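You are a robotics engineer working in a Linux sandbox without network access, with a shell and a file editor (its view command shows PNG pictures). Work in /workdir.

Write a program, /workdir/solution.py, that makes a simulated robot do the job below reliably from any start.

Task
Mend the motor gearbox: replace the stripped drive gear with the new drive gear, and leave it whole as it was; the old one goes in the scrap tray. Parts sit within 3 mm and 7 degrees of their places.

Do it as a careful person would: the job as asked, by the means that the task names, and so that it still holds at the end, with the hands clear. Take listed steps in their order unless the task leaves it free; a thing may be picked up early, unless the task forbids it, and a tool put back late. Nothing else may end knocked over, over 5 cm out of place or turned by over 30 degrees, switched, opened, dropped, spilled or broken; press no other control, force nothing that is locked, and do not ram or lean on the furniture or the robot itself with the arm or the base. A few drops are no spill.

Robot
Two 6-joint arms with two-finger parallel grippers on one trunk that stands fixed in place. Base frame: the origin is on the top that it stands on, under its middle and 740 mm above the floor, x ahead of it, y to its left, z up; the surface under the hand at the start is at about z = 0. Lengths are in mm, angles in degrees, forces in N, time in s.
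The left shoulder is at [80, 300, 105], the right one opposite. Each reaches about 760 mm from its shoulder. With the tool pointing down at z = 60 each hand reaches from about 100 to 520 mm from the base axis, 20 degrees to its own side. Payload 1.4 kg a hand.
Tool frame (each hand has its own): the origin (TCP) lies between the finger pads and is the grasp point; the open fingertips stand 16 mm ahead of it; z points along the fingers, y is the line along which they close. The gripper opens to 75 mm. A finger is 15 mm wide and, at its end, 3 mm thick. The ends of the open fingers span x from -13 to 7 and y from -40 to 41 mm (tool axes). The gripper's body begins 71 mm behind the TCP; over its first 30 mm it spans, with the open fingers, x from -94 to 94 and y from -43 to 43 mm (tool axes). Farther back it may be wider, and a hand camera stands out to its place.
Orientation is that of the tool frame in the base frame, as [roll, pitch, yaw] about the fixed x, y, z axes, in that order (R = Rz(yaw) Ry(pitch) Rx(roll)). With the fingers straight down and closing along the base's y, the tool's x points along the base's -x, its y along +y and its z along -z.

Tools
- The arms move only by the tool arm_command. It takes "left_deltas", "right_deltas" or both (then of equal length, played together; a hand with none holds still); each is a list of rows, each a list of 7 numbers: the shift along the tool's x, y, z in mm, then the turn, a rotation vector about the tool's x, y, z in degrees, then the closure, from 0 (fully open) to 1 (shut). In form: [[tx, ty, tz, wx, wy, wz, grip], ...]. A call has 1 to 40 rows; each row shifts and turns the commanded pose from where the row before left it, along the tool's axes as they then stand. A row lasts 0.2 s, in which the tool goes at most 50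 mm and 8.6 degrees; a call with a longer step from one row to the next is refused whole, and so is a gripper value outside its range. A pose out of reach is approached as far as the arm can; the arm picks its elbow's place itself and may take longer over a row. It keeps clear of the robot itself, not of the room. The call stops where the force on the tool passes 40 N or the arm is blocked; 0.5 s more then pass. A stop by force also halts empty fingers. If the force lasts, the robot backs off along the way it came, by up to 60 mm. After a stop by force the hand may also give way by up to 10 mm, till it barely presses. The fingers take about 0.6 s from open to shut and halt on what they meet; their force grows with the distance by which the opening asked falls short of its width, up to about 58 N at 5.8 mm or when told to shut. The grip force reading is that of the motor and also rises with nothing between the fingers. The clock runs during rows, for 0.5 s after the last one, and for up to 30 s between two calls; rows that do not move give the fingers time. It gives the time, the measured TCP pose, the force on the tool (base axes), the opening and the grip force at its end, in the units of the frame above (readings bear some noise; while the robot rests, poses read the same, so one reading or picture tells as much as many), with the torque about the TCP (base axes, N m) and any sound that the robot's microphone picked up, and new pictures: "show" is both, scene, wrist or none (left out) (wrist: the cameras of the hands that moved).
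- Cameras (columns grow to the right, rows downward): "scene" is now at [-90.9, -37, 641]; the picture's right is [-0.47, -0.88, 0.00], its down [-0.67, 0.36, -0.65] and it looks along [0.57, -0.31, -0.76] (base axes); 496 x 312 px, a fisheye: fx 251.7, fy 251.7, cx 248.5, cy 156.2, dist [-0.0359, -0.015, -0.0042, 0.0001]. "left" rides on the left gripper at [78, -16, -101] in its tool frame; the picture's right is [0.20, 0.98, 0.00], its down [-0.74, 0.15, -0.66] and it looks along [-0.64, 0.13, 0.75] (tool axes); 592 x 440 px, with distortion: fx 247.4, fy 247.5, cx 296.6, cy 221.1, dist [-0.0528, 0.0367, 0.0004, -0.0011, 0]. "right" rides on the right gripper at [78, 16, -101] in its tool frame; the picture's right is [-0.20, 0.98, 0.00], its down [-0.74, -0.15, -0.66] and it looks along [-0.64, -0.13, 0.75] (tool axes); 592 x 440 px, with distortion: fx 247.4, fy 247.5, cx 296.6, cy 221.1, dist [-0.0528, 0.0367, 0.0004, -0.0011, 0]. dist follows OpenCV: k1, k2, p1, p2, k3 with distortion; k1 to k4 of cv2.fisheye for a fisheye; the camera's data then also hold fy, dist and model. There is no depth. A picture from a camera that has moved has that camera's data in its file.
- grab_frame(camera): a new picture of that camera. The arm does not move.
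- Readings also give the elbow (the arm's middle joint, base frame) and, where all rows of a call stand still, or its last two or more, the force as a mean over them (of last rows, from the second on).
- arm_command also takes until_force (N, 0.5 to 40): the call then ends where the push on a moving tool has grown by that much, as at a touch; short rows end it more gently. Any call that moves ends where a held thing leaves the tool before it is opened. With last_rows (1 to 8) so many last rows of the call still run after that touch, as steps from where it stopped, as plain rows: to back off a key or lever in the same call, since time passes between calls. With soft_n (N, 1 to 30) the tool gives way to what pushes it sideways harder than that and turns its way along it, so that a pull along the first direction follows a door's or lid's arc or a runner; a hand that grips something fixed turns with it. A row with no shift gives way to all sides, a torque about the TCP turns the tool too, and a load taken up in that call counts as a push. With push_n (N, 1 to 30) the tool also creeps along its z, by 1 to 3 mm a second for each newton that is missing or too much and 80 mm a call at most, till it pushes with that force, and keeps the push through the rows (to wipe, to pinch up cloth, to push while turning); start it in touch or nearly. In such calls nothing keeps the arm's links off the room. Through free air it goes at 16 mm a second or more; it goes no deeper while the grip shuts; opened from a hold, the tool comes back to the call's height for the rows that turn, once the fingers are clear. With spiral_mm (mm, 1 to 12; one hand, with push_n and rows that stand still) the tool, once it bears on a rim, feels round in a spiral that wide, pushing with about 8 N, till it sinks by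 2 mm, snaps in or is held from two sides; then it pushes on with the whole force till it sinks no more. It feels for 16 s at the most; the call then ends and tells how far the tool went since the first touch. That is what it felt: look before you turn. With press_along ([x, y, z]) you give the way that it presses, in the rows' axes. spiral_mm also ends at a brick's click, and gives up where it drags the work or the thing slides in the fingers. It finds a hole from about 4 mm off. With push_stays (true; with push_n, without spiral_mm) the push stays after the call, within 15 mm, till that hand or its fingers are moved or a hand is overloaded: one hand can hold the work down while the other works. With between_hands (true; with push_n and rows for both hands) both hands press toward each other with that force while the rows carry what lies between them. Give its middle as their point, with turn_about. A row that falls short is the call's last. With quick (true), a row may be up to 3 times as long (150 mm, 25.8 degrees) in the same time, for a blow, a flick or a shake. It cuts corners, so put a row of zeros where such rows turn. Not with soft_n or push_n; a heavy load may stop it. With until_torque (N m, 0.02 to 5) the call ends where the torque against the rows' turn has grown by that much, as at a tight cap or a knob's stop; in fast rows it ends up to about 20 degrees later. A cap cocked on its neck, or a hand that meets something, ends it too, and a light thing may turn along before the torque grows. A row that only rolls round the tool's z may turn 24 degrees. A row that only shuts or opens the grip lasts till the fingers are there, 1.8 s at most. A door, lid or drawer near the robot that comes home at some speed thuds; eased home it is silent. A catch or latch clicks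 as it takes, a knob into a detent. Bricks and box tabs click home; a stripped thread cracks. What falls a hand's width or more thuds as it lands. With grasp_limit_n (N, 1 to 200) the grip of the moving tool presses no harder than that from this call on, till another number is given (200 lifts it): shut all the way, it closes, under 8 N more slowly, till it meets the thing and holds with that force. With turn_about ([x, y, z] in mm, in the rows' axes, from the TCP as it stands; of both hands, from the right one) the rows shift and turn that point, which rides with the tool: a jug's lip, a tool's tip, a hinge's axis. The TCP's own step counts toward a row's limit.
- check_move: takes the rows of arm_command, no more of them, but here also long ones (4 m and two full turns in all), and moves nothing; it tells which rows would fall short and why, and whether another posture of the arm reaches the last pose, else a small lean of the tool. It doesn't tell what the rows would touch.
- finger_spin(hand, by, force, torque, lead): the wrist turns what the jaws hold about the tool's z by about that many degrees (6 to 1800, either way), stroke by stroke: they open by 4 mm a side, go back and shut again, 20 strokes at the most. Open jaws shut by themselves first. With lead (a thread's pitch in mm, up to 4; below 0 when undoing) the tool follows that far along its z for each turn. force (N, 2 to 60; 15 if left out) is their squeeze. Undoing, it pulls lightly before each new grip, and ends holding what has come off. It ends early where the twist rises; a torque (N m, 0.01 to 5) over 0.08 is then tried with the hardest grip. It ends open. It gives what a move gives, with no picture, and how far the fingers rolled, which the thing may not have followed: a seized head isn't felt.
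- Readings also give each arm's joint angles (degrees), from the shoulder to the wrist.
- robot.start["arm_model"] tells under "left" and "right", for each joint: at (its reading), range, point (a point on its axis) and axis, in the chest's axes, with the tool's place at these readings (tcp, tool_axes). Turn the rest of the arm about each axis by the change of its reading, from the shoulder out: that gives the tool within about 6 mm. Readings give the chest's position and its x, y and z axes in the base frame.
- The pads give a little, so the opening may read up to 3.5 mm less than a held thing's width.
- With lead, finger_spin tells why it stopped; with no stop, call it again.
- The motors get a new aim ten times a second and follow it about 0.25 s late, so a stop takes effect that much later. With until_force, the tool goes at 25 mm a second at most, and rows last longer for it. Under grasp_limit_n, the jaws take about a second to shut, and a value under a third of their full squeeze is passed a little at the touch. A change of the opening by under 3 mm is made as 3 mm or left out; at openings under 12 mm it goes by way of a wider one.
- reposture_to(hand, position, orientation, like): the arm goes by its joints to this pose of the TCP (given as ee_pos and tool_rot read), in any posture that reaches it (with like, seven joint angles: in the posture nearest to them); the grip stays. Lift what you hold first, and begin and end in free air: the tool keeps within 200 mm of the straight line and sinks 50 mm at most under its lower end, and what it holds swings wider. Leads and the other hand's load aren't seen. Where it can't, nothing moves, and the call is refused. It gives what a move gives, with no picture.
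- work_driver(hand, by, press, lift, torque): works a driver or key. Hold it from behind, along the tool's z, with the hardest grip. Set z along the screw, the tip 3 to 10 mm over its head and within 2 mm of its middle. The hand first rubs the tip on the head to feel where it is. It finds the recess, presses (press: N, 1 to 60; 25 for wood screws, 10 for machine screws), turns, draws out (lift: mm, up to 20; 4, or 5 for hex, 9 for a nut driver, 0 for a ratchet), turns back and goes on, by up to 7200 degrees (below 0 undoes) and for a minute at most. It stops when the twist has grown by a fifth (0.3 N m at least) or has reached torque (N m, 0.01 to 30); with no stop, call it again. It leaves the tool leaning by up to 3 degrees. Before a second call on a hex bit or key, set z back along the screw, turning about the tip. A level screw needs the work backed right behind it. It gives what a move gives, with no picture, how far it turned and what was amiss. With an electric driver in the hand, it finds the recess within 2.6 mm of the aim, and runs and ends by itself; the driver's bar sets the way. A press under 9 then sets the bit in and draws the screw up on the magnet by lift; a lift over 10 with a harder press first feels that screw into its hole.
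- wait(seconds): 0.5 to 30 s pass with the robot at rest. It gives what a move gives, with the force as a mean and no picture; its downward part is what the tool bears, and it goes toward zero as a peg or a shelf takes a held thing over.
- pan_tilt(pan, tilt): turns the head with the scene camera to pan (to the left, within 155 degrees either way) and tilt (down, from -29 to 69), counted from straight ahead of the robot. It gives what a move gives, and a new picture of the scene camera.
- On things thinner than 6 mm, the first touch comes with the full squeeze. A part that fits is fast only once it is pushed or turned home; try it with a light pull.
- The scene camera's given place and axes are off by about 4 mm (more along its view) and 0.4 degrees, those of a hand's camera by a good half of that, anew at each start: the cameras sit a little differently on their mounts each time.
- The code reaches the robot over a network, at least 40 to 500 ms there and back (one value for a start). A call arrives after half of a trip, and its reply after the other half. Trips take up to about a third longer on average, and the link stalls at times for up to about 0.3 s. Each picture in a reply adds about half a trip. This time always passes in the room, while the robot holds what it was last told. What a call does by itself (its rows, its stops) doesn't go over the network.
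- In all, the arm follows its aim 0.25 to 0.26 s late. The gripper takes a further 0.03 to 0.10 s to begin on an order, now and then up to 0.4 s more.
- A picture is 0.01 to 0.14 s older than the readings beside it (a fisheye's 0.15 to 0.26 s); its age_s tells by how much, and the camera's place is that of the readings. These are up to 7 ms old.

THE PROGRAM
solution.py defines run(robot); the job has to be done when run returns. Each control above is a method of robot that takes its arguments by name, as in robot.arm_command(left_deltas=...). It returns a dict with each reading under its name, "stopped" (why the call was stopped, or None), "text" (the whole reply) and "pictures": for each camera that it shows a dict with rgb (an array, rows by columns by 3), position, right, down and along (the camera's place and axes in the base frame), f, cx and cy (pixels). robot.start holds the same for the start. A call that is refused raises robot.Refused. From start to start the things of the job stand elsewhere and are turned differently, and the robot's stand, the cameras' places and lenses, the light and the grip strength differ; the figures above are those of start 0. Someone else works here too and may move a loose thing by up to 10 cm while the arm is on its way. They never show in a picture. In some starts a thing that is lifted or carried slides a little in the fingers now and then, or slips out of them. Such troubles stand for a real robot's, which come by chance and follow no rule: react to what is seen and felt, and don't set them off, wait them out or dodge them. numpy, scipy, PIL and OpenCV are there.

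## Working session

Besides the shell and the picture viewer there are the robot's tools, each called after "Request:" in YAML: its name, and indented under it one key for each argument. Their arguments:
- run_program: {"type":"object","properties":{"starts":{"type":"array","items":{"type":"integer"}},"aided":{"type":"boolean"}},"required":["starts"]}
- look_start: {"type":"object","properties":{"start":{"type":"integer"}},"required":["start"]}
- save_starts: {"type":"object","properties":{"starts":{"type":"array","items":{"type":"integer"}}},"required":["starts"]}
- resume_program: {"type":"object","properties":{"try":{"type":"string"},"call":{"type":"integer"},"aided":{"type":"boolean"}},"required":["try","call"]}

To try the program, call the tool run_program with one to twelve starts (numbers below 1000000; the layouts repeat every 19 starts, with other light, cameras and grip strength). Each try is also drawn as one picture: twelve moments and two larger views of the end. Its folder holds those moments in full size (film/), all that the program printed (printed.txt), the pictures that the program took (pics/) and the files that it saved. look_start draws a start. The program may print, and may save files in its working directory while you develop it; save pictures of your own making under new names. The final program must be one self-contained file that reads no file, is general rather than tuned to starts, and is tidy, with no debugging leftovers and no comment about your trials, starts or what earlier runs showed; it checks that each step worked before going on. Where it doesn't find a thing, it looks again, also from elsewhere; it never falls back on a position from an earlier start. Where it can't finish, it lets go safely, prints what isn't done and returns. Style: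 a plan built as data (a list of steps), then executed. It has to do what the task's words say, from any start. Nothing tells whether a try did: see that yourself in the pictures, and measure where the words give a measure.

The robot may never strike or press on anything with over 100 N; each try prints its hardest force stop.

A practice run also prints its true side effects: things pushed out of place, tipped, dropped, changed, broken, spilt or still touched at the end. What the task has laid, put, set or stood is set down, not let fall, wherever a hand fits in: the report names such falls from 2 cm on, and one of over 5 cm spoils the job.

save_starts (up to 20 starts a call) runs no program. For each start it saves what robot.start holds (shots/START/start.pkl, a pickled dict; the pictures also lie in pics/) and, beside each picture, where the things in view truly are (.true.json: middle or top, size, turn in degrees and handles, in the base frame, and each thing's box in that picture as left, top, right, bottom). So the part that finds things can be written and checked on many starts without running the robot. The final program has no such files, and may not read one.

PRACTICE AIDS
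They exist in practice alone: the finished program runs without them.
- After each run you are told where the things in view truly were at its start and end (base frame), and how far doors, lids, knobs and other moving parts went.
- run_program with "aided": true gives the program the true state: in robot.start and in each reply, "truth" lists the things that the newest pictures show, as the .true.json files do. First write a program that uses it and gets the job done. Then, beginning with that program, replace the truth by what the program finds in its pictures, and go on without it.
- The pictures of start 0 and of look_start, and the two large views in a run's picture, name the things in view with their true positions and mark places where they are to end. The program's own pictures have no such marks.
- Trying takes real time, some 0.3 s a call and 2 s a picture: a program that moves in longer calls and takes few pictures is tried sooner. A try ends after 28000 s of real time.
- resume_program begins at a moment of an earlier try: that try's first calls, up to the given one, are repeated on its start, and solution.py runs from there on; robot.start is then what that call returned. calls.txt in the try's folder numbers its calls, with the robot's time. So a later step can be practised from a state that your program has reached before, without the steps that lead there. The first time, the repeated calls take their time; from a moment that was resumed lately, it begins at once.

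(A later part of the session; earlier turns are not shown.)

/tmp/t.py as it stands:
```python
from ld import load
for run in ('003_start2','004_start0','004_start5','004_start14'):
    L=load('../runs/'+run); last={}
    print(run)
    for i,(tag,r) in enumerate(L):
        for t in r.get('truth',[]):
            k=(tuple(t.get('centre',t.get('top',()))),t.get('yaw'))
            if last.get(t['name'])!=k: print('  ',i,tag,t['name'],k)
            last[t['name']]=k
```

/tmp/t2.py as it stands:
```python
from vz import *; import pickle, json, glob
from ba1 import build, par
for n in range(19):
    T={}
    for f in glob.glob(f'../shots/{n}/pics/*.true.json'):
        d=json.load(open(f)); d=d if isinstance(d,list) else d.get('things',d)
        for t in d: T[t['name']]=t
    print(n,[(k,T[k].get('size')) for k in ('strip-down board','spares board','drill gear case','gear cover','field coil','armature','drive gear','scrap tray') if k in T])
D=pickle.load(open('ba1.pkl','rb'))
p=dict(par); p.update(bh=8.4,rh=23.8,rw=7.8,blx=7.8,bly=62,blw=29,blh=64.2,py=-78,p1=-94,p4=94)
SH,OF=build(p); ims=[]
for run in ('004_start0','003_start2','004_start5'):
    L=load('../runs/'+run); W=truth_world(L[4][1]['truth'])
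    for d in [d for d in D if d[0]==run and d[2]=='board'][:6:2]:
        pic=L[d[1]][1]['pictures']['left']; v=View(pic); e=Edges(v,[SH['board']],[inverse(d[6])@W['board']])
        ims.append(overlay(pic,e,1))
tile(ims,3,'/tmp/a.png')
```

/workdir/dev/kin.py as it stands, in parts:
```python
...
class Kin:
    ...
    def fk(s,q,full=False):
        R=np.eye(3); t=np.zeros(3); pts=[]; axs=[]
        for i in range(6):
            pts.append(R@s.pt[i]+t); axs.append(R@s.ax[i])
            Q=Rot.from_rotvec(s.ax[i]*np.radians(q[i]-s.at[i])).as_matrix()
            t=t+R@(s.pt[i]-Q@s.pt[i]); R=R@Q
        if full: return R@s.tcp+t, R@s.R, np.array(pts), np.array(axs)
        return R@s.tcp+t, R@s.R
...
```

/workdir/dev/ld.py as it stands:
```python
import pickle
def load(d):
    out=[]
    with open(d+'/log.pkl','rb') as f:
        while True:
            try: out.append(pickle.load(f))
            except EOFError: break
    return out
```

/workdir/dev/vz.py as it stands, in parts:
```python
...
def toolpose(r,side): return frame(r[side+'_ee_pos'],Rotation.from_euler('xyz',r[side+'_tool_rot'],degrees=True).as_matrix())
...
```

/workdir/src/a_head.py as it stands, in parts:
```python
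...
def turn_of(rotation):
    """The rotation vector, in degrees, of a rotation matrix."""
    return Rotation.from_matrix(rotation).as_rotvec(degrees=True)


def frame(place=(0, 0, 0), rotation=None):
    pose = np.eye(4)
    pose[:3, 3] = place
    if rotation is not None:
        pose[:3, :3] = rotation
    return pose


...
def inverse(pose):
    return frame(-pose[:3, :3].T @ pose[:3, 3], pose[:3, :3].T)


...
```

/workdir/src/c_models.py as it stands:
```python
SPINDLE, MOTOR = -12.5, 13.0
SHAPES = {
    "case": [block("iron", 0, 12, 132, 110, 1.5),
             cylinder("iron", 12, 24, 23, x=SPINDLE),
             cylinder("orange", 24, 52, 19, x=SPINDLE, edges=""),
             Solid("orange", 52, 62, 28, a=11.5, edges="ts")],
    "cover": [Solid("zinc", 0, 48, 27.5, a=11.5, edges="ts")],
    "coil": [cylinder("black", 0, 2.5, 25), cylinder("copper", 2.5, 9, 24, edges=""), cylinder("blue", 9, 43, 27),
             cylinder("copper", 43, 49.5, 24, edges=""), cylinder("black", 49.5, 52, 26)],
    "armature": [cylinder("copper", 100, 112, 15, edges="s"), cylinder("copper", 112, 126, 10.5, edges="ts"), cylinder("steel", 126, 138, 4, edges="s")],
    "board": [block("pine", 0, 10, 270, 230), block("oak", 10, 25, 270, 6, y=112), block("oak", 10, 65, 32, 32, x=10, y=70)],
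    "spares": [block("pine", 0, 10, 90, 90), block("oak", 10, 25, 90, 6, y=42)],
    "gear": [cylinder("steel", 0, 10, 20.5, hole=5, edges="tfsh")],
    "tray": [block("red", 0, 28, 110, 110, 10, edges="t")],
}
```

View /tmp/a.png

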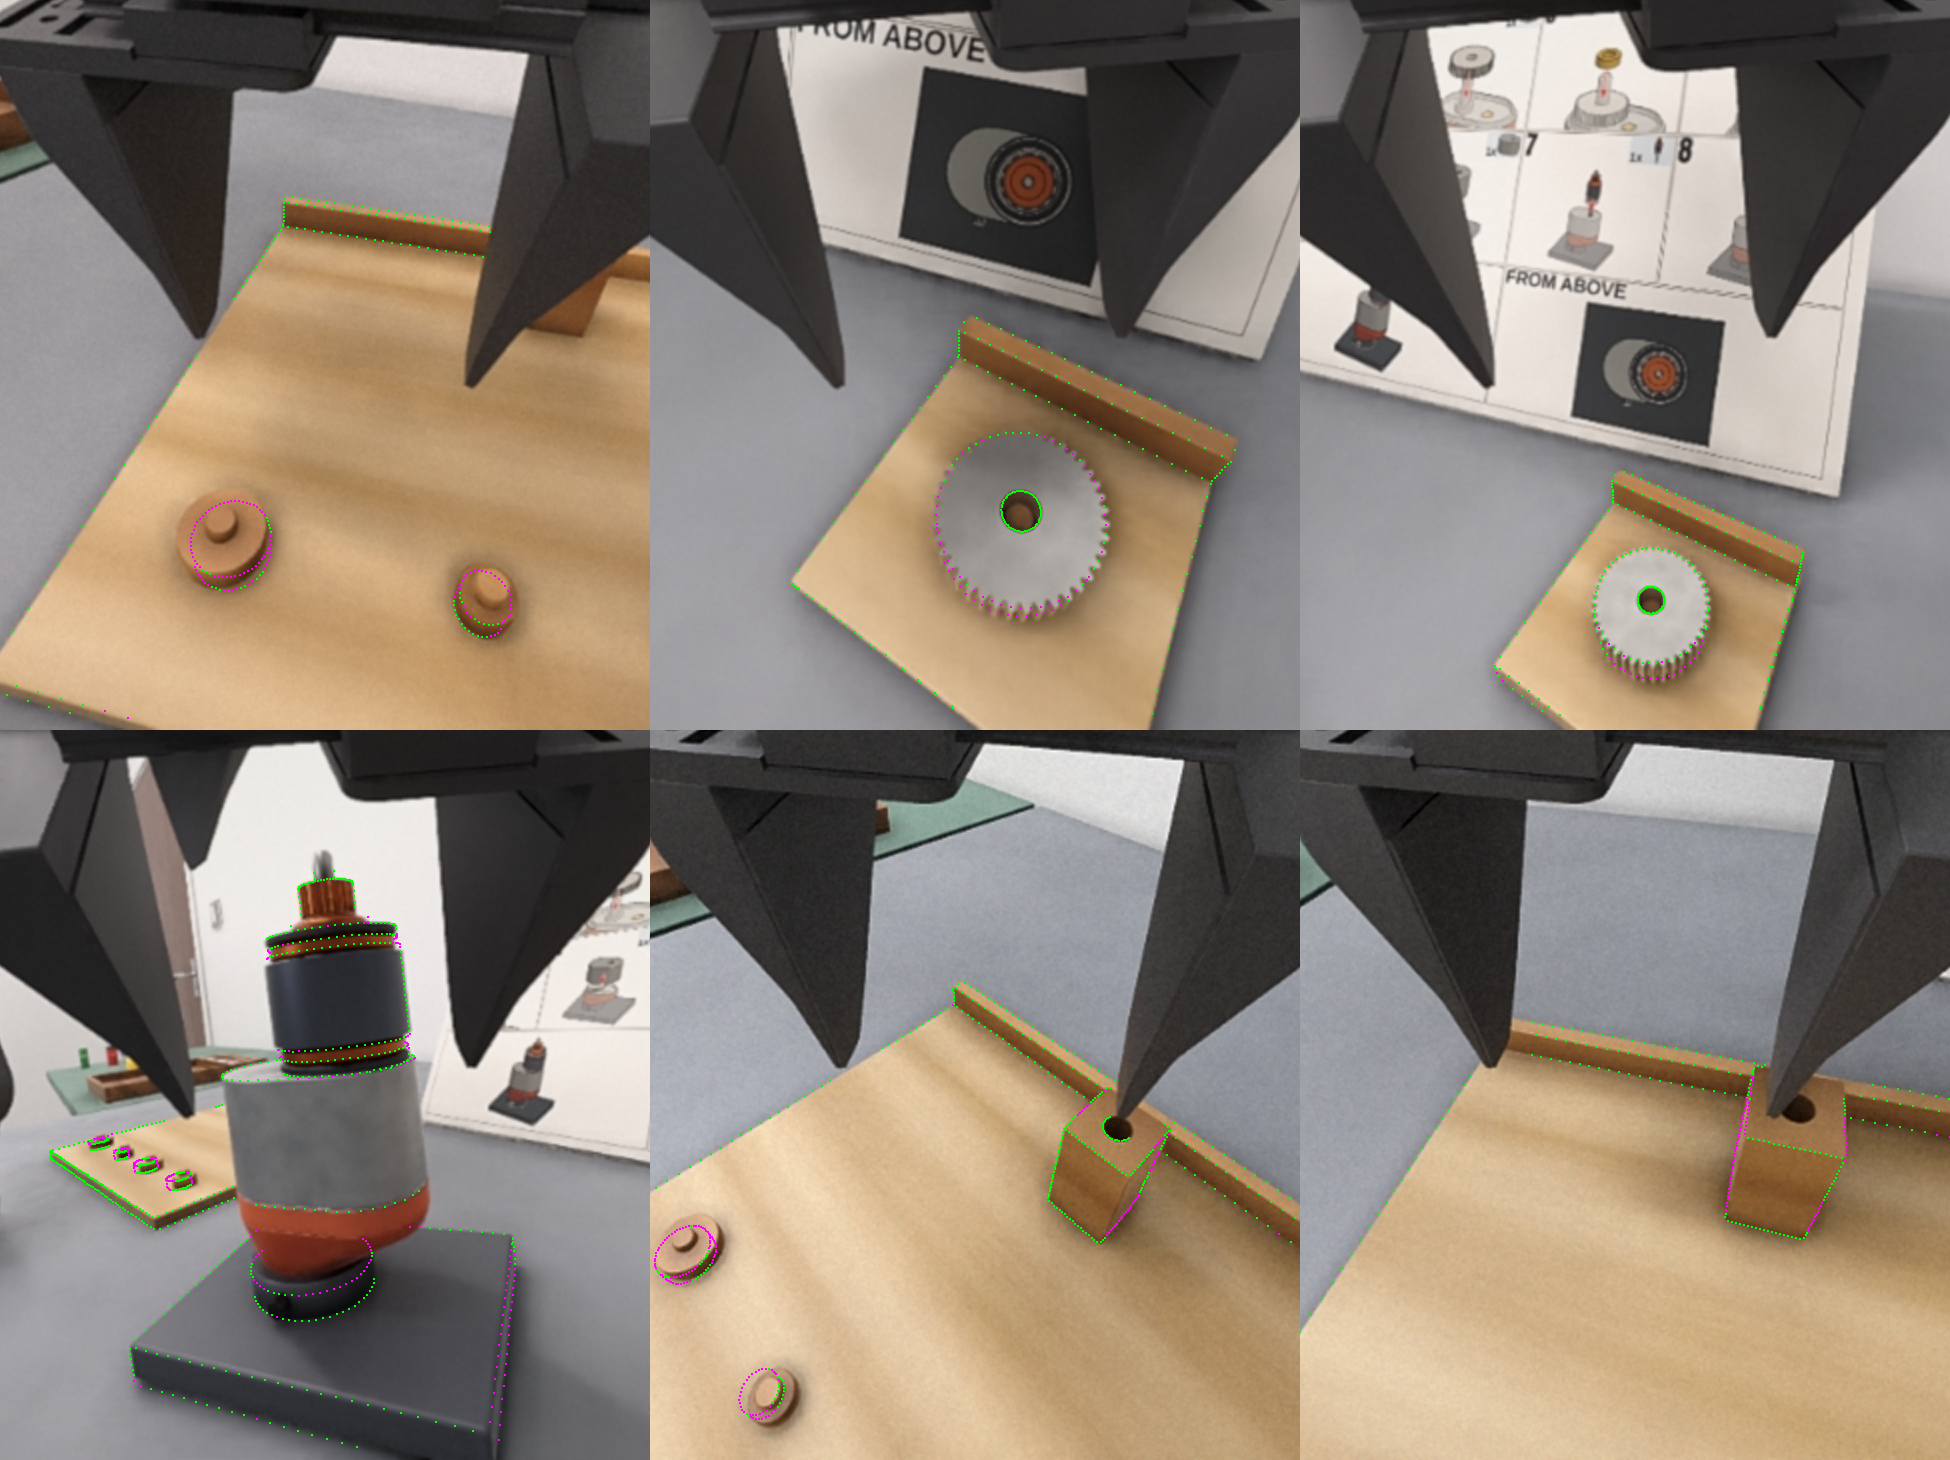

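```bash
cd /workdir/dev; export OMP_NUM_THREADS=1; cp /tmp/t2.py ./t.py; python t.py
```

```text
0 [('strip-down board', [270.0, 230.0, 65.0]), ('spares board', [90.0, 90.0, 25.0]), ('drill gear case', [132.0, 110.0, 102.0]), ('gear cover', [79.0, 56.0, 48.0]), ('field coil', [55.0, 54.0, 52.0]), ('armature', [34.0, 34.0, 138.0]), ('drive gear', [43.0, 42.0, 10.0]), ('scrap tray', [110.0, 110.0, 28.0])]
1 [('strip-down board', [270.0, 230.0, 65.0]), ('spares board', [90.0, 90.0, 25.0]), ('drill gear case', [132.0, 110.0, 102.0]), ('gear cover', [79.0, 56.0, 48.0]), ('field coil', [55.0, 54.0, 52.0]), ('armature', [34.0, 34.0, 138.0]), ('drive gear', [43.0, 42.0, 10.0]), ('scrap tray', [110.0, 110.0, 28.0])]
2 [('strip-down board', [270.0, 230.0, 65.0]), ('spares board', [90.0, 90.0, 25.0]), ('drill gear case', [132.0, 110.0, 102.0]), ('gear cover', [79.0, 56.0, 48.0]), ('field coil', [55.0, 54.0, 52.0]), ('armature', [34.0, 34.0, 138.0]), ('drive gear', [43.0, 42.0, 10.0]), ('scrap tray', [110.0, 110.0, 28.0])]
3 [('strip-down board', [270.0, 230.0, 65.0]), ('spares board', [90.0, 90.0, 25.0]), ('drill gear case', [132.0, 110.0, 102.0]), ('gear cover', [79.0, 56.0, 48.0]), ('field coil', [55.0, 54.0, 52.0]), ('armature', [34.0, 34.0, 138.0]), ('drive gear', [43.0, 42.0, 10.0]), ('scrap tray', [110.0, 110.0, 28.0])]
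4 [('strip-down board', [270.0, 230.0, 65.0]), ('spares board', [90.0, 90.0, 25.0]), ('drill gear case', [132.0, 110.0, 102.0]), ('gear cover', [79.0, 56.0, 48.0]), ('field coil', [55.0, 54.0, 52.0]), ('armature', [34.0, 34.0, 138.0]), ('drive gear', [43.0, 42.0, 10.0]), ('scrap tray', [110.0, 110.0, 28.0])]
5 [('strip-down board', [270.0, 230.0, 65.0]), ('spares board', [90.0, 90.0, 25.0]), ('drill gear case', [132.0, 110.0, 102.0]), ('gear cover', [79.0, 56.0, 48.0]), ('field coil', [55.0, 54.0, 52.0]), ('armature', [34.0, 34.0, 138.0]), ('drive gear', [43.0, 42.0, 10.0]), ('scrap tray', [110.0, 110.0, 28.0])]
6 [('strip-down board', [270.0, 230.0, 65.0]), ('spares board', [90.0, 90.0, 25.0]), ('drill gear case', [132.0, 110.0, 102.0]), ('gear cover', [79.0, 56.0, 48.0]), ('field coil', [55.0, 54.0, 52.0]), ('armature', [34.0, 34.0, 138.0]), ('drive gear', [43.0, 42.0, 10.0]), ('scrap tray', [110.0, 110.0, 28.0])]
7 [('strip-down board', [270.0, 230.0, 65.0]), ('spares board', [90.0, 90.0, 25.0]), ('drill gear case', [132.0, 110.0, 102.0]), ('gear cover', [79.0, 56.0, 48.0]), ('field coil', [55.0, 54.0, 52.0]), ('armature', [34.0, 34.0, 138.0]), ('drive gear', [43.0, 42.0, 10.0]), ('scrap tray', [110.0, 110.0, 28.0])]
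8 [('strip-down board', [270.0, 230.0, 65.0]), ('spares board', [90.0, 90.0, 25.0]), ('drill gear case', [132.0, 110.0, 102.0]), ('gear cover', [79.0, 56.0, 48.0]), ('field coil', [55.0, 54.0, 52.0]), ('armature', [34.0, 34.0, 138.0]), ('drive gear', [43.0, 42.0, 10.0]), ('scrap tray', [110.0, 110.0, 28.0])]
9 [('strip-down board', [270.0, 230.0, 65.0]), ('spares board', [90.0, 90.0, 25.0]), ('drill gear case', [132.0, 110.0, 102.0]), ('gear cover', [79.0, 56.0, 48.0]), ('field coil', [55.0, 54.0, 52.0]), ('armature', [34.0, 34.0, 138.0]), ('drive gear', [43.0, 42.0, 10.0]), ('scrap tray', [110.0, 110.0, 28.0])]
10 [('strip-down board', [270.0, 230.0, 65.0]), ('spares board', [90.0, 90.0, 25.0]), ('drill gear case', [132.0, 110.0, 102.0]), ('gear cover', [79.0, 56.0, 48.0]), ('field coil', [55.0, 54.0, 52.0]), ('armature', [34.0, 34.0, 138.0]), ('drive gear', [43.0, 42.0, 10.0]), ('scrap tray', [110.0, 110.0, 28.0])]
11 [('strip-down board', [270.0, 230.0, 65.0]), ('spares board', [90.0, 90.0, 25.0]), ('drill gear case', [132.0, 110.0, 102.0]), ('gear cover', [79.0, 56.0, 48.0]), ('field coil', [55.0, 54.0, 52.0]), ('armature', [34.0, 34.0, 138.0]), ('drive gear', [43.0, 42.0, 10.0]), ('scrap tray', [110.0, 110.0, 28.0])]
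12 [('strip-down board', [270.0, 230.0, 65.0]), ('spares board', [90.0, 90.0, 25.0]), ('drill gear case', [132.0, 110.0, 102.0]), ('gear cover', [79.0, 56.0, 48.0]), ('field coil', [55.0, 54.0, 52.0]), ('armature', [34.0, 34.0, 138.0]), ('drive gear', [43.0, 42.0, 10.0]), ('scrap tray', [110.0, 110.0, 28.0])]
13 [('strip-down board', [270.0, 230.0, 65.0]), ('spares board', [90.0, 90.0, 25.0]), ('drill gear case', [132.0, 110.0, 102.0]), ('gear cover', [79.0, 56.0, 48.0]), ('field coil', [55.0, 54.0, 52.0]), ('armature', [34.0, 34.0, 138.0]), ('drive gear', [43.0, 42.0, 10.0]), ('scrap tray', [110.0, 110.0, 28.0])]
14 [('strip-down board', [270.0, 230.0, 65.0]), ('spares board', [90.0, 90.0, 25.0]), ('drill gear case', [132.0, 110.0, 102.0]), ('gear cover', [79.0, 56.0, 48.0]), ('field coil', [55.0, 54.0, 52.0]), ('armature', [34.0, 34.0, 138.0]), ('drive gear', [43.0, 42.0, 10.0]), ('scrap tray', [110.0, 110.0, 28.0])]
15 [('strip-down board', [270.0, 230.0, 65.0]), ('spares board', [90.0, 90.0, 25.0]), ('drill gear case', [132.0, 110.0, 102.0]), ('gear cover', [79.0, 56.0, 48.0]), ('field coil', [55.0, 54.0, 52.0]), ('armature', [34.0, 34.0, 138.0]), ('drive gear', [43.0, 42.0, 10.0]), ('scrap tray', [110.0, 110.0, 28.0])]
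16 [('strip-down board', [270.0, 230.0, 65.0]), ('spares board', [90.0, 90.0, 25.0]), ('drill gear case', [132.0, 110.0, 102.0]), ('gear cover', [79.0, 56.0, 48.0]), ('field coil', [55.0, 54.0, 52.0]), ('armature', [34.0, 34.0, 138.0]), ('drive gear', [43.0, 42.0, 10.0]), ('scrap tray', [110.0, 110.0, 28.0])]
17 [('strip-down board', [270.0, 230.0, 65.0]), ('spares board', [90.0, 90.0, 25.0]), ('drill gear case', [132.0, 110.0, 102.0]), ('gear cover', [79.0, 56.0, 48.0]), ('field coil', [55.0, 54.0, 52.0]), ('armature', [34.0, 34.0, 138.0]), ('drive gear', [43.0, 42.0, 10.0]), ('scrap tray', [110.0, 110.0, 28.0])]
18 [('strip-down board', [270.0, 230.0, 65.0]), ('spares board', [90.0, 90.0, 25.0]), ('drill gear case', [132.0, 110.0, 102.0]), ('gear cover', [79.0, 56.0, 48.0]), ('field coil', [55.0, 54.0, 52.0]), ('armature', [34.0, 34.0, 138.0]), ('drive gear', [43.0, 42.0, 10.0]), ('scrap tray', [110.0, 110.0, 28.0])]
```

View /tmp/a.png

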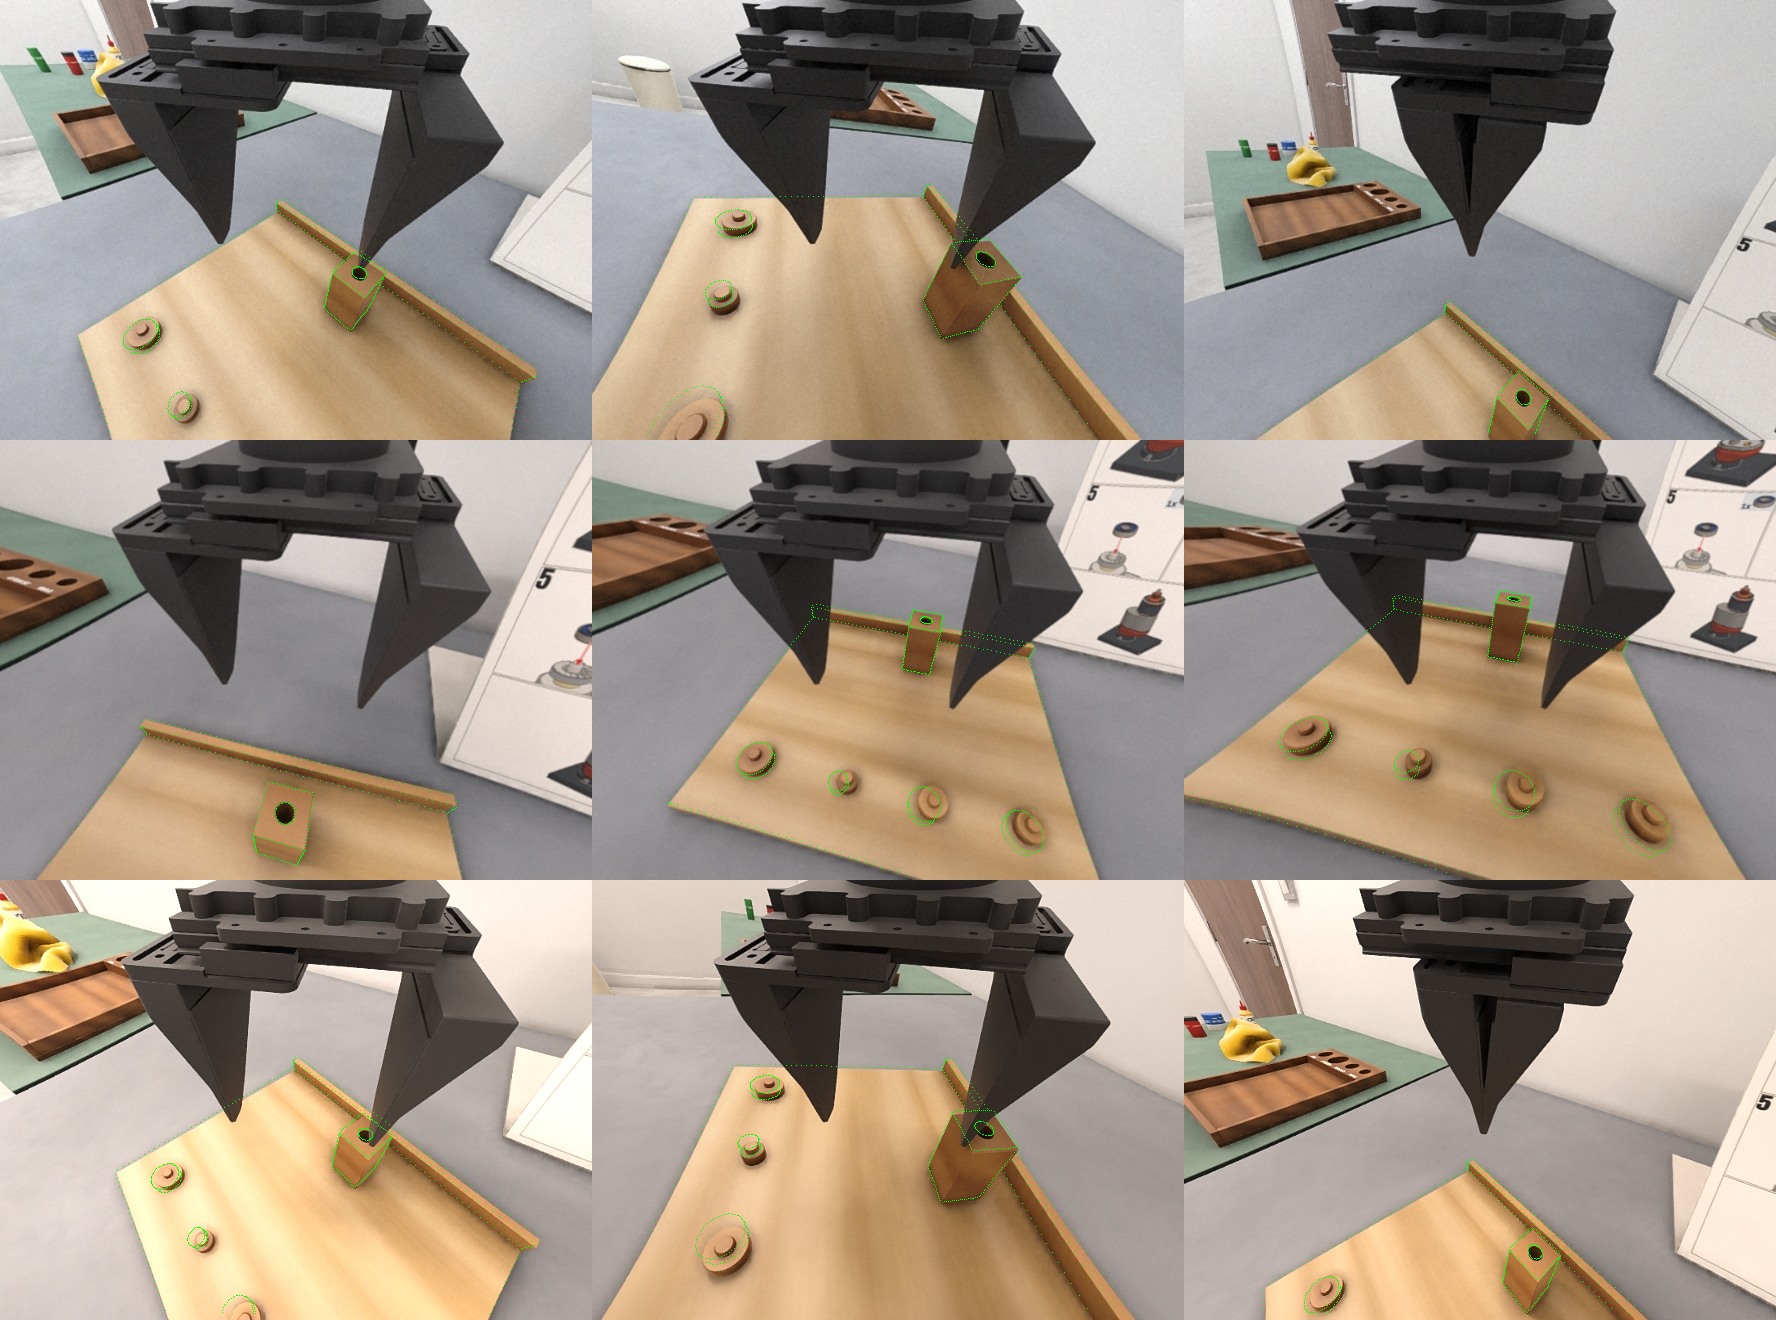

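```bash
cd /workdir/dev; export OMP_NUM_THREADS=1; cat > t.py <<'E'
from vz import *; import pickle
from kin import Kin
D=pickle.load(open('ba1.pkl','rb'))
MN={'left':frame((78,-16,-99.5),Rotation.from_euler('xyz',[-41.05,0,78.28],degrees=True).as_matrix()),'right':frame((78,16,-99.5),Rotation.from_euler('xyz',[-41.05,0,101.72],degrees=True).as_matrix())}
idx=[0,1,3,4,5,6]
np.set_printoptions(precision=1,floatmode='fixed',sign=' ')
for run in ('003_start2','004_start0','004_start5','004_start14'):
  st=pickle.load(open('../shots/%s/start.pkl'%run.split('start')[1],'rb'))
  for side in ('left','right'):
    print(run,side)
    K=Kin(st['arm_model'][side],np.array(st['chest position']))
    for d in [d for d in D if d[0]==run and d[3]==side and (d[2]!='step' or d[1]==16)]:
        T=toolpose(d[4],side); U=d[6]@inverse(MN[side]); q=np.array(d[4][side+'_joint angles'])[idx]
        p,R,pts,axs=K.fk(q,True); J=np.vstack([np.radians(np.cross(axs,p-pts)).T,axs.T]); e=np.r_[U[:3,3]-T[:3,3],turn_of(U[:3,:3]@T[:3,:3].T)]
        f=lambda a:' '.join('%6.1f'%v for v in a)
        print('  %2d %5s'%d[1:3],f(q),'| tcp',f(e[:3]),'| rot',f(e[3:]),'| dq',f(np.linalg.solve(J,e)),'| sd',f(np.sqrt(np.diag(d[7]))[[0,1,2]]))
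E
python t.py
```

```text
003_start2 left
   4 board  -14.9   21.1   77.9   78.7   89.5   -4.8 | tcp    0.1    0.8    3.4 | rot   -2.0   -4.2   -0.0 | dq   -1.5   -3.4    3.4   -3.5   -3.1   -1.4 | sd    0.4    0.5    0.3
   5 board  -18.7    5.1   97.8   75.3   89.5   -8.6 | tcp    0.8    1.1    2.7 | rot   -1.9   -4.1   -0.0 | dq   -1.9   -2.8    1.9   -2.4   -3.1   -1.8 | sd    0.6    0.6    0.4
   6 board  -20.4  -12.7  121.0   69.8   89.6  -10.4 | tcp    0.0    0.7    2.9 | rot   -1.6   -4.3    0.1 | dq   -2.5   -3.4    1.4   -1.5   -3.0   -2.3 | sd    0.7    0.5    0.2
   7 board  -36.5  -12.5  129.0   54.2   86.1  -26.0 | tcp   -0.8    6.7    1.6 | rot   -0.3   -5.5   -0.8 | dq   -4.2   -3.5    2.2   -2.6   -4.3   -4.4 | sd    0.3    0.2    0.1
   8 board  -19.7  -20.2  134.9   55.0   87.9   -9.6 | tcp    0.4    1.3    4.9 | rot   -1.6   -4.2   -0.2 | dq   -2.9   -3.6    1.1   -0.8   -3.4   -2.6 | sd    0.5    0.3    0.1
   9 board  -36.0   -2.5  114.7   50.3   81.5  -24.7 | tcp   -1.1    4.8    6.8 | rot   -0.2   -4.3   -0.7 | dq   -2.6   -2.7    1.6   -1.8   -3.6   -2.4 | sd    0.7    0.4    0.3
  11    gb   43.2  -32.2  119.2   73.8   85.5  -11.2 | tcp  -11.6   -9.3    5.1 | rot   -3.6   -0.7   -0.7 | dq    3.2   -3.0    0.6   -0.8   -1.2    3.1 | sd    0.4    0.4    0.2
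  12    gb   45.2  -27.5  132.3   55.2   86.2   -9.2 | tcp  -11.4   -8.3    5.9 | rot   -3.5   -0.3   -0.7 | dq    2.3   -3.4    0.9   -0.4   -1.6    2.2 | sd    0.2    0.3    0.2
  13    gb   43.9  -38.3  136.9   51.2   84.5   -9.8 | tcp  -12.6   -7.6    7.7 | rot   -3.3   -0.8   -1.4 | dq    3.1   -3.8    0.6    0.2   -0.8    2.4 | sd    0.4    0.3    0.2
  14    gb   45.2  -31.2  122.1   58.6   84.9   -8.5 | tcp  -13.0   -8.2    7.3 | rot   -3.2   -0.9   -1.2 | dq    3.2   -3.2    0.8   -0.7   -0.4    2.5 | sd    0.3    0.3    0.2
  15    gb   47.5   -9.5   88.9   84.7   87.7   -7.4 | tcp  -12.1  -10.2    4.8 | rot   -3.7   -0.3   -0.5 | dq    2.3   -2.4    1.0   -1.7   -1.7    2.3 | sd    0.4    0.3    0.3
  16    gb   49.5    5.2   78.7   82.7   88.3   -5.5 | tcp  -11.3  -10.3    3.1 | rot   -3.4   -0.2   -0.3 | dq    1.8   -2.3    2.0   -2.5   -1.7    1.9 | sd    0.2    0.3    0.3
  17    gb   50.2   14.3   72.7   79.4   88.5   -4.8 | tcp  -10.6   -9.9    1.9 | rot   -3.5   -0.3   -0.3 | dq    1.4   -2.6    3.1   -3.3   -1.7    1.6 | sd    0.1    0.2    0.3
  18     x   47.1  -14.4   90.9   87.4   88.0   -8.0 | tcp  -13.0  -10.8    4.6 | rot   -3.7   -0.4   -0.7 | dq    2.9   -2.4    0.8   -1.5   -1.6    2.7 | sd    0.5    0.4    0.3
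003_start2 right
  19 spare   32.6   32.2   68.4   79.0   89.8    0.3 | tcp    4.5    2.5   -0.1 | rot   -1.4   -2.7    0.5 | dq    1.1   -0.3    0.2   -1.4    2.7    0.6 | sd    0.4    0.4    0.3
  20 spare   32.7   42.8   60.9   76.3   89.8    0.4 | tcp    3.9    2.7   -0.2 | rot   -1.8   -2.5    0.5 | dq    1.1   -0.1   -0.1   -1.0    2.8    0.6 | sd    0.3    0.7    0.3
  21 spare   32.7    7.3  115.4   27.7   89.8    0.1 | tcp    2.7    1.5    4.0 | rot   -1.3   -2.6   -0.8 | dq    1.4   -0.8    0.4   -1.1    3.3    0.6 | sd    0.2    0.3    0.2
  22     x   32.7   12.6   85.2   62.1   90.0    0.0 | tcp    2.8    2.4    4.2 | rot   -1.6   -2.8   -0.4 | dq    1.5   -0.5   -0.1   -0.9    3.3    0.8 | sd    0.4    0.6    0.5
  23    gb   65.2   -0.4   97.3   63.1   89.8   -0.4 | tcp    1.8    7.8    1.7 | rot    0.3   -3.4   -0.2 | dq    2.1    0.1   -0.3   -1.6    3.6    1.1 | sd    0.3    0.2    0.2
  24    gb   65.3    0.0   99.4   59.5   89.8   -0.3 | tcp    2.0    7.2    2.4 | rot    0.4   -3.4   -0.4 | dq    1.9   -0.0   -0.2   -1.6    3.6    1.1 | sd    0.2    0.2    0.2
  25    gb   65.3  -20.5  130.8   25.1   89.6    0.0 | tcp    1.7    5.7    5.1 | rot    0.5   -2.8   -1.5 | dq    2.2   -0.0   -0.3   -1.4    4.2    1.0 | sd    0.2    0.2    0.2
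  26    gb   65.3  -17.4  106.7   45.5   89.7    0.0 | tcp    1.2    6.3    5.1 | rot    0.8   -2.8   -1.4 | dq    2.3   -0.0   -0.1   -1.7    4.2    1.1 | sd    0.3    0.2    0.4
  27    gb   65.3  -28.6  105.9   58.0   89.5   -0.6 | tcp    1.5    5.9    5.1 | rot    0.8   -2.9   -1.4 | dq    3.1   -0.1   -0.1   -1.7    4.8    1.6 | sd    0.3    0.3    0.3
004_start0 left
   1 board  -32.4   -2.6  105.7   74.7   90.3    0.9 | tcp    0.9   10.1   -1.4 | rot    1.7   -3.8    1.4 | dq   -2.3   -2.4    2.1   -3.7   -0.6   -0.9 | sd    0.4    0.6    0.3
   2 board  -29.0    6.4  103.4   68.7   90.2  -25.5 | tcp   -0.9    8.2   -1.6 | rot    1.3   -3.7    1.7 | dq   -2.0   -2.7    2.9   -4.0   -0.7   -0.3 | sd    0.5    0.5    0.4
   3 board  -38.3  -12.8  128.4   52.7   87.8   24.1 | tcp    1.2   13.4    3.0 | rot    1.9   -3.8    1.1 | dq   -3.2   -2.2    1.2   -3.1   -1.3   -1.9 | sd    0.4    0.3    0.2
   4 board  -32.8  -27.5  129.4   49.1   90.6    0.4 | tcp   -1.1   10.0    8.1 | rot    1.3   -3.9    1.3 | dq   -3.4   -2.7    0.8   -2.0   -1.9   -1.4 | sd    0.6    0.4    0.4
   5 board  -33.0  -11.3   97.7   73.7   89.9    0.1 | tcp   -1.2   10.7    4.9 | rot    1.4   -4.0    1.2 | dq   -3.0   -2.5    1.5   -3.1   -1.6   -1.3 | sd    1.1    1.3    0.7
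   6 board  -32.8   -7.8   90.2   68.5   90.2   -0.2 | tcp    1.7    6.6    7.4 | rot    2.2   -3.0    1.6 | dq   -0.6   -1.8    1.0   -2.8    0.7    0.7 | sd    5.1    4.2    5.3
   7 board  -31.2  -12.3  106.7   70.9   85.6  -17.0 | tcp   -1.3    9.6    3.5 | rot    1.5   -3.6    1.5 | dq   -2.6   -2.6    1.5   -2.7   -0.9   -1.0 | sd    0.7    0.6    0.5
   8    gb   32.0   -8.1  103.2   70.7   89.9   -0.2 | tcp   -4.5  -12.0    4.3 | rot   -3.0   -3.1    1.3 | dq    2.3   -3.2    2.0   -3.0    0.0    3.7 | sd    0.4    0.6    0.3
   9    gb   32.1    4.7  103.8   66.2   90.0    0.0 | tcp   -3.6  -12.9    1.5 | rot   -2.8   -3.2    1.4 | dq    2.0   -3.0    2.6   -3.7   -0.4    3.4 | sd    0.4    0.7    0.3
  10    gb   41.2  -10.0  115.3   52.8  101.4   26.7 | tcp   -4.2  -14.6    8.0 | rot   -3.8   -2.3    1.2 | dq    2.3   -2.3    0.8   -2.0    0.0    3.9 | sd    0.4    0.6    0.3
  11    gb   23.2  -10.6  113.7   54.6   78.4  -26.3 | tcp   -4.5   -9.8    7.8 | rot   -2.1   -3.2    1.0 | dq    2.1   -3.7    2.2   -2.9    0.6    3.2 | sd    0.4    0.4    0.3
  12    gb   32.0  -21.3  117.5   44.2   89.6    0.0 | tcp   -6.4  -10.0   13.0 | rot   -3.2   -2.9    0.9 | dq    2.5   -3.3    1.0   -1.9    1.3    3.4 | sd    0.4    0.3    0.3
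  13    gb   32.1   -9.1   88.7   70.3   89.9   -0.1 | tcp   -6.2  -11.3    9.6 | rot   -3.2   -3.1    0.9 | dq    2.5   -3.1    1.7   -2.9    0.8    3.4 | sd    0.5    0.4    0.5
  14    gb   32.4    6.3   71.5   73.9   90.2    0.2 | tcp   -6.0  -11.9    8.4 | rot   -3.2   -3.1    0.8 | dq    2.0   -3.4    3.1   -4.0    0.4    3.0 | sd    0.4    0.4    0.6
  15    gb   36.5   -6.8   87.5   73.7   91.6  -20.6 | tcp   -8.0  -11.4    7.6 | rot   -3.4   -2.8    1.2 | dq    2.6   -3.2    2.0   -3.0    0.6    3.9 | sd    0.4    0.5    0.5
  16  step   32.7  -10.6  106.8   58.9   90.6    0.2 | tcp   -5.5  -12.2    8.1 | rot   -3.1   -3.0    0.9 | dq    2.4   -3.2    1.7   -2.7    0.5    3.4 | sd    0.3    0.4    0.3
004_start0 right
  48 spare   40.9   33.0   66.9   79.7   89.7   -0.1 | tcp    1.6   -1.0    2.5 | rot   -1.6   -0.3   -2.0 | dq    0.1    1.1   -2.2    1.9    1.4    2.1 | sd    0.5    1.1    0.4
  49 spare   38.6   32.9   78.1   64.7   89.7   26.7 | tcp    2.1   -2.1    1.5 | rot   -2.1    0.1   -2.2 | dq    0.1    1.2   -2.3    2.4    1.7    2.1 | sd    0.3    0.4    0.2
  50 spare   41.3    8.0  114.9   27.8   90.5    0.5 | tcp    0.6   -5.1    0.7 | rot   -1.0    0.4   -2.6 | dq   -0.2    0.1   -0.6    1.5    1.6    1.9 | sd    0.2    0.5    0.2
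  51 spare   41.2   13.2   84.4   62.3   90.0    0.0 | tcp    0.7   -3.4    2.4 | rot   -1.1    0.2   -2.5 | dq   -0.0    0.5   -1.4    1.7    1.6    2.1 | sd    0.4    0.6    0.5
  52    gb   52.9   19.8   72.7   67.1   90.0    0.0 | tcp    1.5   -4.0    0.6 | rot   -1.3    0.2   -2.3 | dq   -0.2    0.7   -1.2    1.7    1.3    1.8 | sd    0.2    0.5    0.2
  53    gb   53.0   23.3   82.8   53.2   90.0    0.2 | tcp    1.3   -3.9    0.7 | rot   -1.4    0.1   -2.4 | dq   -0.0    0.6   -1.2    1.8    1.6    1.9 | sd    0.2    0.4    0.1
  54    gb   53.1    7.4  114.1   14.3   90.1    0.2 | tcp    0.5   -5.0   -2.2 | rot   -0.9    0.8   -2.3 | dq   -0.0    0.0   -0.2    1.3    1.5    1.7 | sd    0.2    0.3    0.1
  55    gb   53.0    6.4   97.4   31.9   90.0    0.1 | tcp    0.7   -4.7   -1.9 | rot   -0.9    0.9   -2.2 | dq   -0.1    0.2   -0.5    1.5    1.3    1.7 | sd    0.2    0.3    0.3
  56    gb   53.0   10.3   73.2   56.1   90.0   -0.1 | tcp   -0.4   -4.1   -1.6 | rot   -0.6    0.6   -2.2 | dq    0.1   -0.1    0.0    0.9    1.4    1.8 | sd    0.3    0.5    0.5
004_start5 left
   1 board  -24.7    4.1   99.1   75.1   90.3    0.1 | tcp   -3.8    1.8   -2.5 | rot   -0.4    1.8   -1.8 | dq   -0.2    1.0   -0.3    1.0    0.3   -2.0 | sd    0.6    0.7    0.3
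   2 board  -21.4   12.9   95.5   69.7   90.1  -26.2 | tcp   -2.2    2.7   -1.7 | rot    0.0    1.9   -1.6 | dq   -0.0    1.3   -1.0    1.4    0.7   -1.7 | sd    0.5    0.5    0.4
   3 board  -30.0   -7.2  121.8   52.0   87.7   24.8 | tcp   -5.1   -3.0   -3.7 | rot   -0.4    1.3   -1.3 | dq    0.2    0.2    0.6    0.6    0.1   -1.1 | sd    0.6    0.5    0.3
   4 board  -25.1  -20.2  124.4   46.2   90.3    0.2 | tcp   -4.2    2.6   -5.4 | rot    0.1    2.2   -0.5 | dq   -0.4    1.2   -0.1    0.9    0.4   -1.3 | sd    0.6    0.4    0.3
   5 board  -25.0   -5.2   92.5   72.4   90.2    0.2 | tcp   -2.5    2.2   -4.3 | rot    0.3    1.8   -1.4 | dq   -0.1    0.8    0.0    0.6    0.4   -1.8 | sd    0.9    0.9    0.5
   6 board  -24.8   -1.7   84.3   67.8   90.1    0.0 | tcp   -2.8   -1.8   -4.2 | rot    1.0    2.6   -0.8 | dq    1.1    0.8   -0.4    1.5    1.9   -0.7 | sd    5.1    3.6    4.9
   7 board  -23.6   -5.7  101.1   70.0   85.5  -17.7 | tcp   -2.3    4.3   -3.3 | rot    0.3    2.0   -1.2 | dq   -0.4    1.5   -0.7    1.1    0.6   -1.8 | sd    0.4    0.6    0.4
   8    gb   34.3  -13.4  107.6   71.1   90.0    0.1 | tcp    1.9    6.6   -2.3 | rot    2.4    0.5   -1.5 | dq   -0.4    1.1   -0.4    1.1    1.1   -2.3 | sd    0.3    0.5    0.2
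   9    gb   34.0   -1.4  108.8   66.2   89.9   -0.1 | tcp    1.6    6.1   -0.6 | rot    2.2    0.7   -1.9 | dq   -0.2    1.3   -1.0    1.5    1.2   -2.3 | sd    0.2    0.4    0.2
  10    gb   44.1  -15.5  119.4   54.2  101.9   27.6 | tcp    1.5    8.0   -3.2 | rot    2.6    0.6   -1.3 | dq   -0.8    0.9   -0.2    1.1    0.6   -2.5 | sd    0.3    0.4    0.2
  11    gb   24.1  -15.9  117.9   55.9   78.3  -27.4 | tcp    2.5    5.7   -3.0 | rot    2.5    0.3   -1.5 | dq   -0.1    1.4   -0.7    1.1    1.4   -2.3 | sd    0.4    0.5    0.2
  12    gb   34.1  -27.0  120.7   46.9   89.9   -0.1 | tcp    2.4    6.3   -5.1 | rot    2.8    0.1   -0.8 | dq   -0.4    1.0   -0.1    0.8    1.0   -2.3 | sd    0.2    0.2    0.2
  13    gb   33.9  -14.2   92.7   71.2   89.9   -0.2 | tcp    2.2    4.8   -4.1 | rot    2.6   -0.2   -1.3 | dq    0.1    0.7    0.1    0.6    1.4   -2.2 | sd    0.3    0.3    0.4
  14    gb   34.2    1.1   77.0   73.5   90.1   -0.1 | tcp    1.9    5.6   -3.9 | rot    2.5    0.0   -1.2 | dq   -0.1    0.7   -0.2    0.9    1.2   -2.1 | sd    0.2    0.4    0.4
  15    gb   39.1  -12.2   92.3   74.7   92.0  -20.0 | tcp    3.9    5.5   -2.8 | rot    2.7   -0.2   -0.9 | dq   -0.2    1.0   -0.3    0.8    1.6   -1.9 | sd    0.4    0.4    0.5
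  16  step   34.2  -15.7  110.9   60.1   90.2   -0.4 | tcp    1.7    5.7   -3.0 | rot    2.8    0.4   -1.5 | dq   -0.0    1.2   -0.6    1.3    1.3   -2.3 | sd    0.2    0.3    0.2
004_start5 right
  48 spare   40.8   29.0   73.4   77.3   89.8    0.4 | tcp   -0.4   -6.8    1.1 | rot   -2.8    0.9   -3.5 | dq   -0.4    1.5   -2.0    3.1    1.5    3.0 | sd    0.5    0.7    0.4
  49 spare   37.9   29.1   83.2   62.9   89.7   26.5 | tcp   -0.8   -4.8   -0.4 | rot   -2.9    1.4   -3.2 | dq   -0.1    1.7   -2.4    3.6    1.6    3.0 | sd    0.3    0.4    0.2
  50 spare   40.7    4.7  118.4   27.3   90.0    0.3 | tcp   -1.6   -9.5   -5.6 | rot   -1.8    2.7   -3.6 | dq   -0.8    1.2   -1.1    3.1    1.0    2.6 | sd    0.2    0.3    0.2
  51 spare   40.7    9.5   88.7   61.4   89.9    0.0 | tcp   -1.6   -7.8   -3.0 | rot   -2.0    2.0   -3.6 | dq   -0.5    1.2   -1.2    2.7    1.2    2.8 | sd    0.2    0.3    0.2
  52    gb   55.6   16.6   77.1   65.7   90.0    0.2 | tcp    0.4  -10.5   -4.9 | rot   -2.9    1.6   -3.6 | dq   -0.6    1.1   -0.9    3.0    1.4    2.6 | sd    0.2    0.4    0.2
  53    gb   55.5   20.5   86.9   51.7   90.0    0.0 | tcp   -0.6  -11.1   -4.2 | rot   -3.1    1.8   -3.5 | dq   -0.6    1.2   -1.3    3.6    1.3    2.6 | sd    0.2    0.4    0.2
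  54    gb   55.7    4.5  117.2   13.9   90.3    0.1 | tcp   -1.2  -10.5  -10.3 | rot   -2.3    3.0   -3.0 | dq   -0.6    0.9   -0.5    3.3    0.9    2.5 | sd    0.2    0.3    0.2
  55    gb   55.6    3.8  100.3   31.4   90.1    0.0 | tcp    0.5   -8.7  -10.1 | rot   -2.0    2.7   -2.9 | dq   -0.7    0.9   -0.4    2.6    0.8    2.4 | sd    0.2    0.2    0.2
  56    gb   55.5    7.9   76.2   55.2   90.1   -0.1 | tcp    0.8   -8.4  -10.2 | rot   -1.9    2.5   -3.2 | dq   -0.6    0.7    0.1    2.2    0.9    2.5 | sd    0.2    0.3    0.4
004_start14 left
   1 board  -22.1    2.4  100.9   75.2   90.2    0.4 | tcp   -1.6   -3.2    2.1 | rot   -1.8    0.2    1.1 | dq   -0.6    0.2   -0.5    1.2   -1.5    0.5 | sd    0.4    0.6    0.3
   2 board  -18.7   11.4   97.1   69.4   90.2  -25.9 | tcp   -5.8   -0.8    1.8 | rot   -1.7    0.8    1.6 | dq   -1.1    0.0   -0.4    1.7   -1.3    0.6 | sd    0.4    0.4    0.3
   3 board  -27.1   -8.3  123.8   51.9   87.6   25.0 | tcp    0.3   -5.8    2.0 | rot   -1.2   -0.3    1.2 | dq    0.4   -0.5    0.0    0.6   -0.8    1.8 | sd    0.5    0.4    0.3
   4 board  -22.1  -21.7  125.4   47.0   90.4    0.6 | tcp   -4.3   -2.4   -0.9 | rot   -2.0    0.4    1.0 | dq   -1.0   -0.0   -0.1    1.4   -1.5    0.8 | sd    0.4    0.4    0.3
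   5 board  -22.4   -6.5   93.4   73.0   90.2    0.2 | tcp   -1.4   -2.2    0.2 | rot   -1.6   -0.4    0.8 | dq   -0.7   -0.2    0.1    0.3   -1.4    0.6 | sd    1.0    1.0    0.7
   6 board  -22.4   -3.1   85.8   67.8   90.2    0.0 | tcp   -0.7   -5.8   -1.9 | rot   -1.0    1.1    0.9 | dq    0.9    0.6   -0.6    1.4    0.4    1.9 | sd    5.2    3.4    4.8
   7 board  -21.1   -7.3  102.6   70.3   85.3  -17.6 | tcp   -3.9   -0.4    1.0 | rot   -1.5    0.6    1.3 | dq   -1.0    0.2   -0.5    1.3   -1.1    0.5 | sd    0.5    0.6    0.5
   8    gb   28.1   -2.3   98.6   69.2   89.8   -0.1 | tcp   -6.2    1.8    1.6 | rot   -0.2    1.2    0.9 | dq   -0.2   -0.4   -0.0    1.4   -0.5    0.9 | sd    0.3    0.6    0.2
   9    gb   28.2   10.8   97.5   66.7   89.7   -0.1 | tcp   -5.2    1.5    2.2 | rot   -0.0    1.1    1.2 | dq   -0.2   -0.3   -0.1    1.3   -0.5    1.0 | sd    0.5    0.7    0.4
  10    gb   36.3   -3.5  109.7   52.0  101.1   25.7 | tcp   -5.1    0.6    0.0 | rot   -0.2    1.4    0.7 | dq   -0.1    0.0   -0.3    1.5   -0.7    1.1 | sd    0.3    0.4    0.2
  11    gb   20.1   -4.6  108.5   53.4   78.9  -25.8 | tcp   -6.5    1.8    1.1 | rot   -0.0    1.1    1.0 | dq   -0.0   -0.6    0.2    1.3    0.0    1.1 | sd    0.4    0.6    0.3
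  12    gb   27.9  -15.1  113.8   41.6   89.6   -0.1 | tcp   -6.1    1.3   -1.5 | rot   -0.0    1.3    0.4 | dq    0.1   -0.4    0.0    1.5   -0.2    0.8 | sd    0.2    0.4    0.3
  13    gb   27.9   -3.1   83.4   69.4   89.9   -0.4 | tcp   -5.6    0.7   -0.4 | rot   -0.4    0.7    0.7 | dq    0.1   -0.8    0.7    0.5   -0.2    1.0 | sd    0.4    0.5    0.5
  14    gb   27.9   12.9   63.8   74.9   89.9   -0.4 | tcp   -6.3    1.8   -0.3 | rot   -0.3    0.9    0.6 | dq   -0.0   -0.8    0.9    0.7   -0.3    0.9 | sd    0.3    0.4    0.4
  15    gb   31.4   -1.5   83.3   73.5   90.8  -21.5 | tcp   -6.3    3.0   -1.2 | rot   -0.0    1.1    0.9 | dq   -0.1   -0.6    0.5    1.0   -0.2    1.0 | sd    0.4    0.6    0.5
  16  step   28.3   -4.0  101.4   58.0   90.1   -0.2 | tcp   -7.1    0.4    0.2 | rot    0.2    1.1    0.5 | dq    0.4   -0.4    0.1    1.4   -0.0    1.0 | sd    0.3    0.4    0.3
004_start14 right
  48 spare   39.1   38.9   57.5   83.1   89.8    0.5 | tcp   -1.0   -2.4   -0.3 | rot   -1.0   -1.6   -0.8 | dq    0.4   -1.6    2.5   -1.6    1.8    1.2 | sd    0.3    0.8    0.3
  49 spare   36.6   38.5   69.5   67.5   89.8   26.8 | tcp   -4.2   -0.5    0.2 | rot   -1.5   -0.7   -0.4 | dq    0.9   -0.6    0.8    0.1    1.7    1.2 | sd    0.3    0.5    0.1
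  50 spare   38.9   12.5  109.5   28.6   90.3    0.2 | tcp   -3.1   -5.1   -1.0 | rot   -1.3   -0.5   -1.5 | dq    0.5   -0.8    1.0    0.2    2.1    1.1 | sd    0.2    0.4    0.2
  51 spare   38.9   18.2   77.9   63.5   90.2    0.0 | tcp   -1.5   -2.1    0.1 | rot   -1.0   -0.9   -1.1 | dq    0.6   -0.6    0.8   -0.2    1.8    1.1 | sd    0.3    0.6    0.4
  52    gb   50.2   27.4   62.3   70.0   90.1    0.0 | tcp   -1.5   -2.6   -1.1 | rot   -0.9   -1.1   -1.2 | dq    0.6   -1.0    1.7   -0.8    2.0    1.2 | sd    0.2    0.4    0.2
  53    gb   50.2   30.4   72.3   56.8   90.1    0.0 | tcp   -3.3   -2.2   -0.5 | rot   -1.2   -1.0   -0.9 | dq    0.8   -0.7    1.1   -0.2    2.0    1.0 | sd    0.2    0.4    0.1
  54    gb   50.2   13.4  107.4   14.9   90.0    0.1 | tcp   -4.4   -3.1   -3.7 | rot   -1.0   -0.5   -1.3 | dq    0.9   -0.6    1.4   -0.3    2.3    0.9 | sd    0.2    0.2    0.1
  55    gb   50.1   12.9   89.8   32.6   90.0    0.0 | tcp   -2.8   -1.0   -2.6 | rot   -0.6   -0.6   -1.1 | dq    0.8   -0.6    1.3   -0.7    1.9    0.8 | sd    0.3    0.3    0.3
  56    gb   49.9   18.7   62.3   58.8   89.9   -0.2 | tcp   -2.9    1.2   -2.6 | rot   -0.4   -1.0   -0.9 | dq    1.0   -1.0    2.2   -1.6    2.0    0.8 | sd    0.3    0.4    0.6
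```

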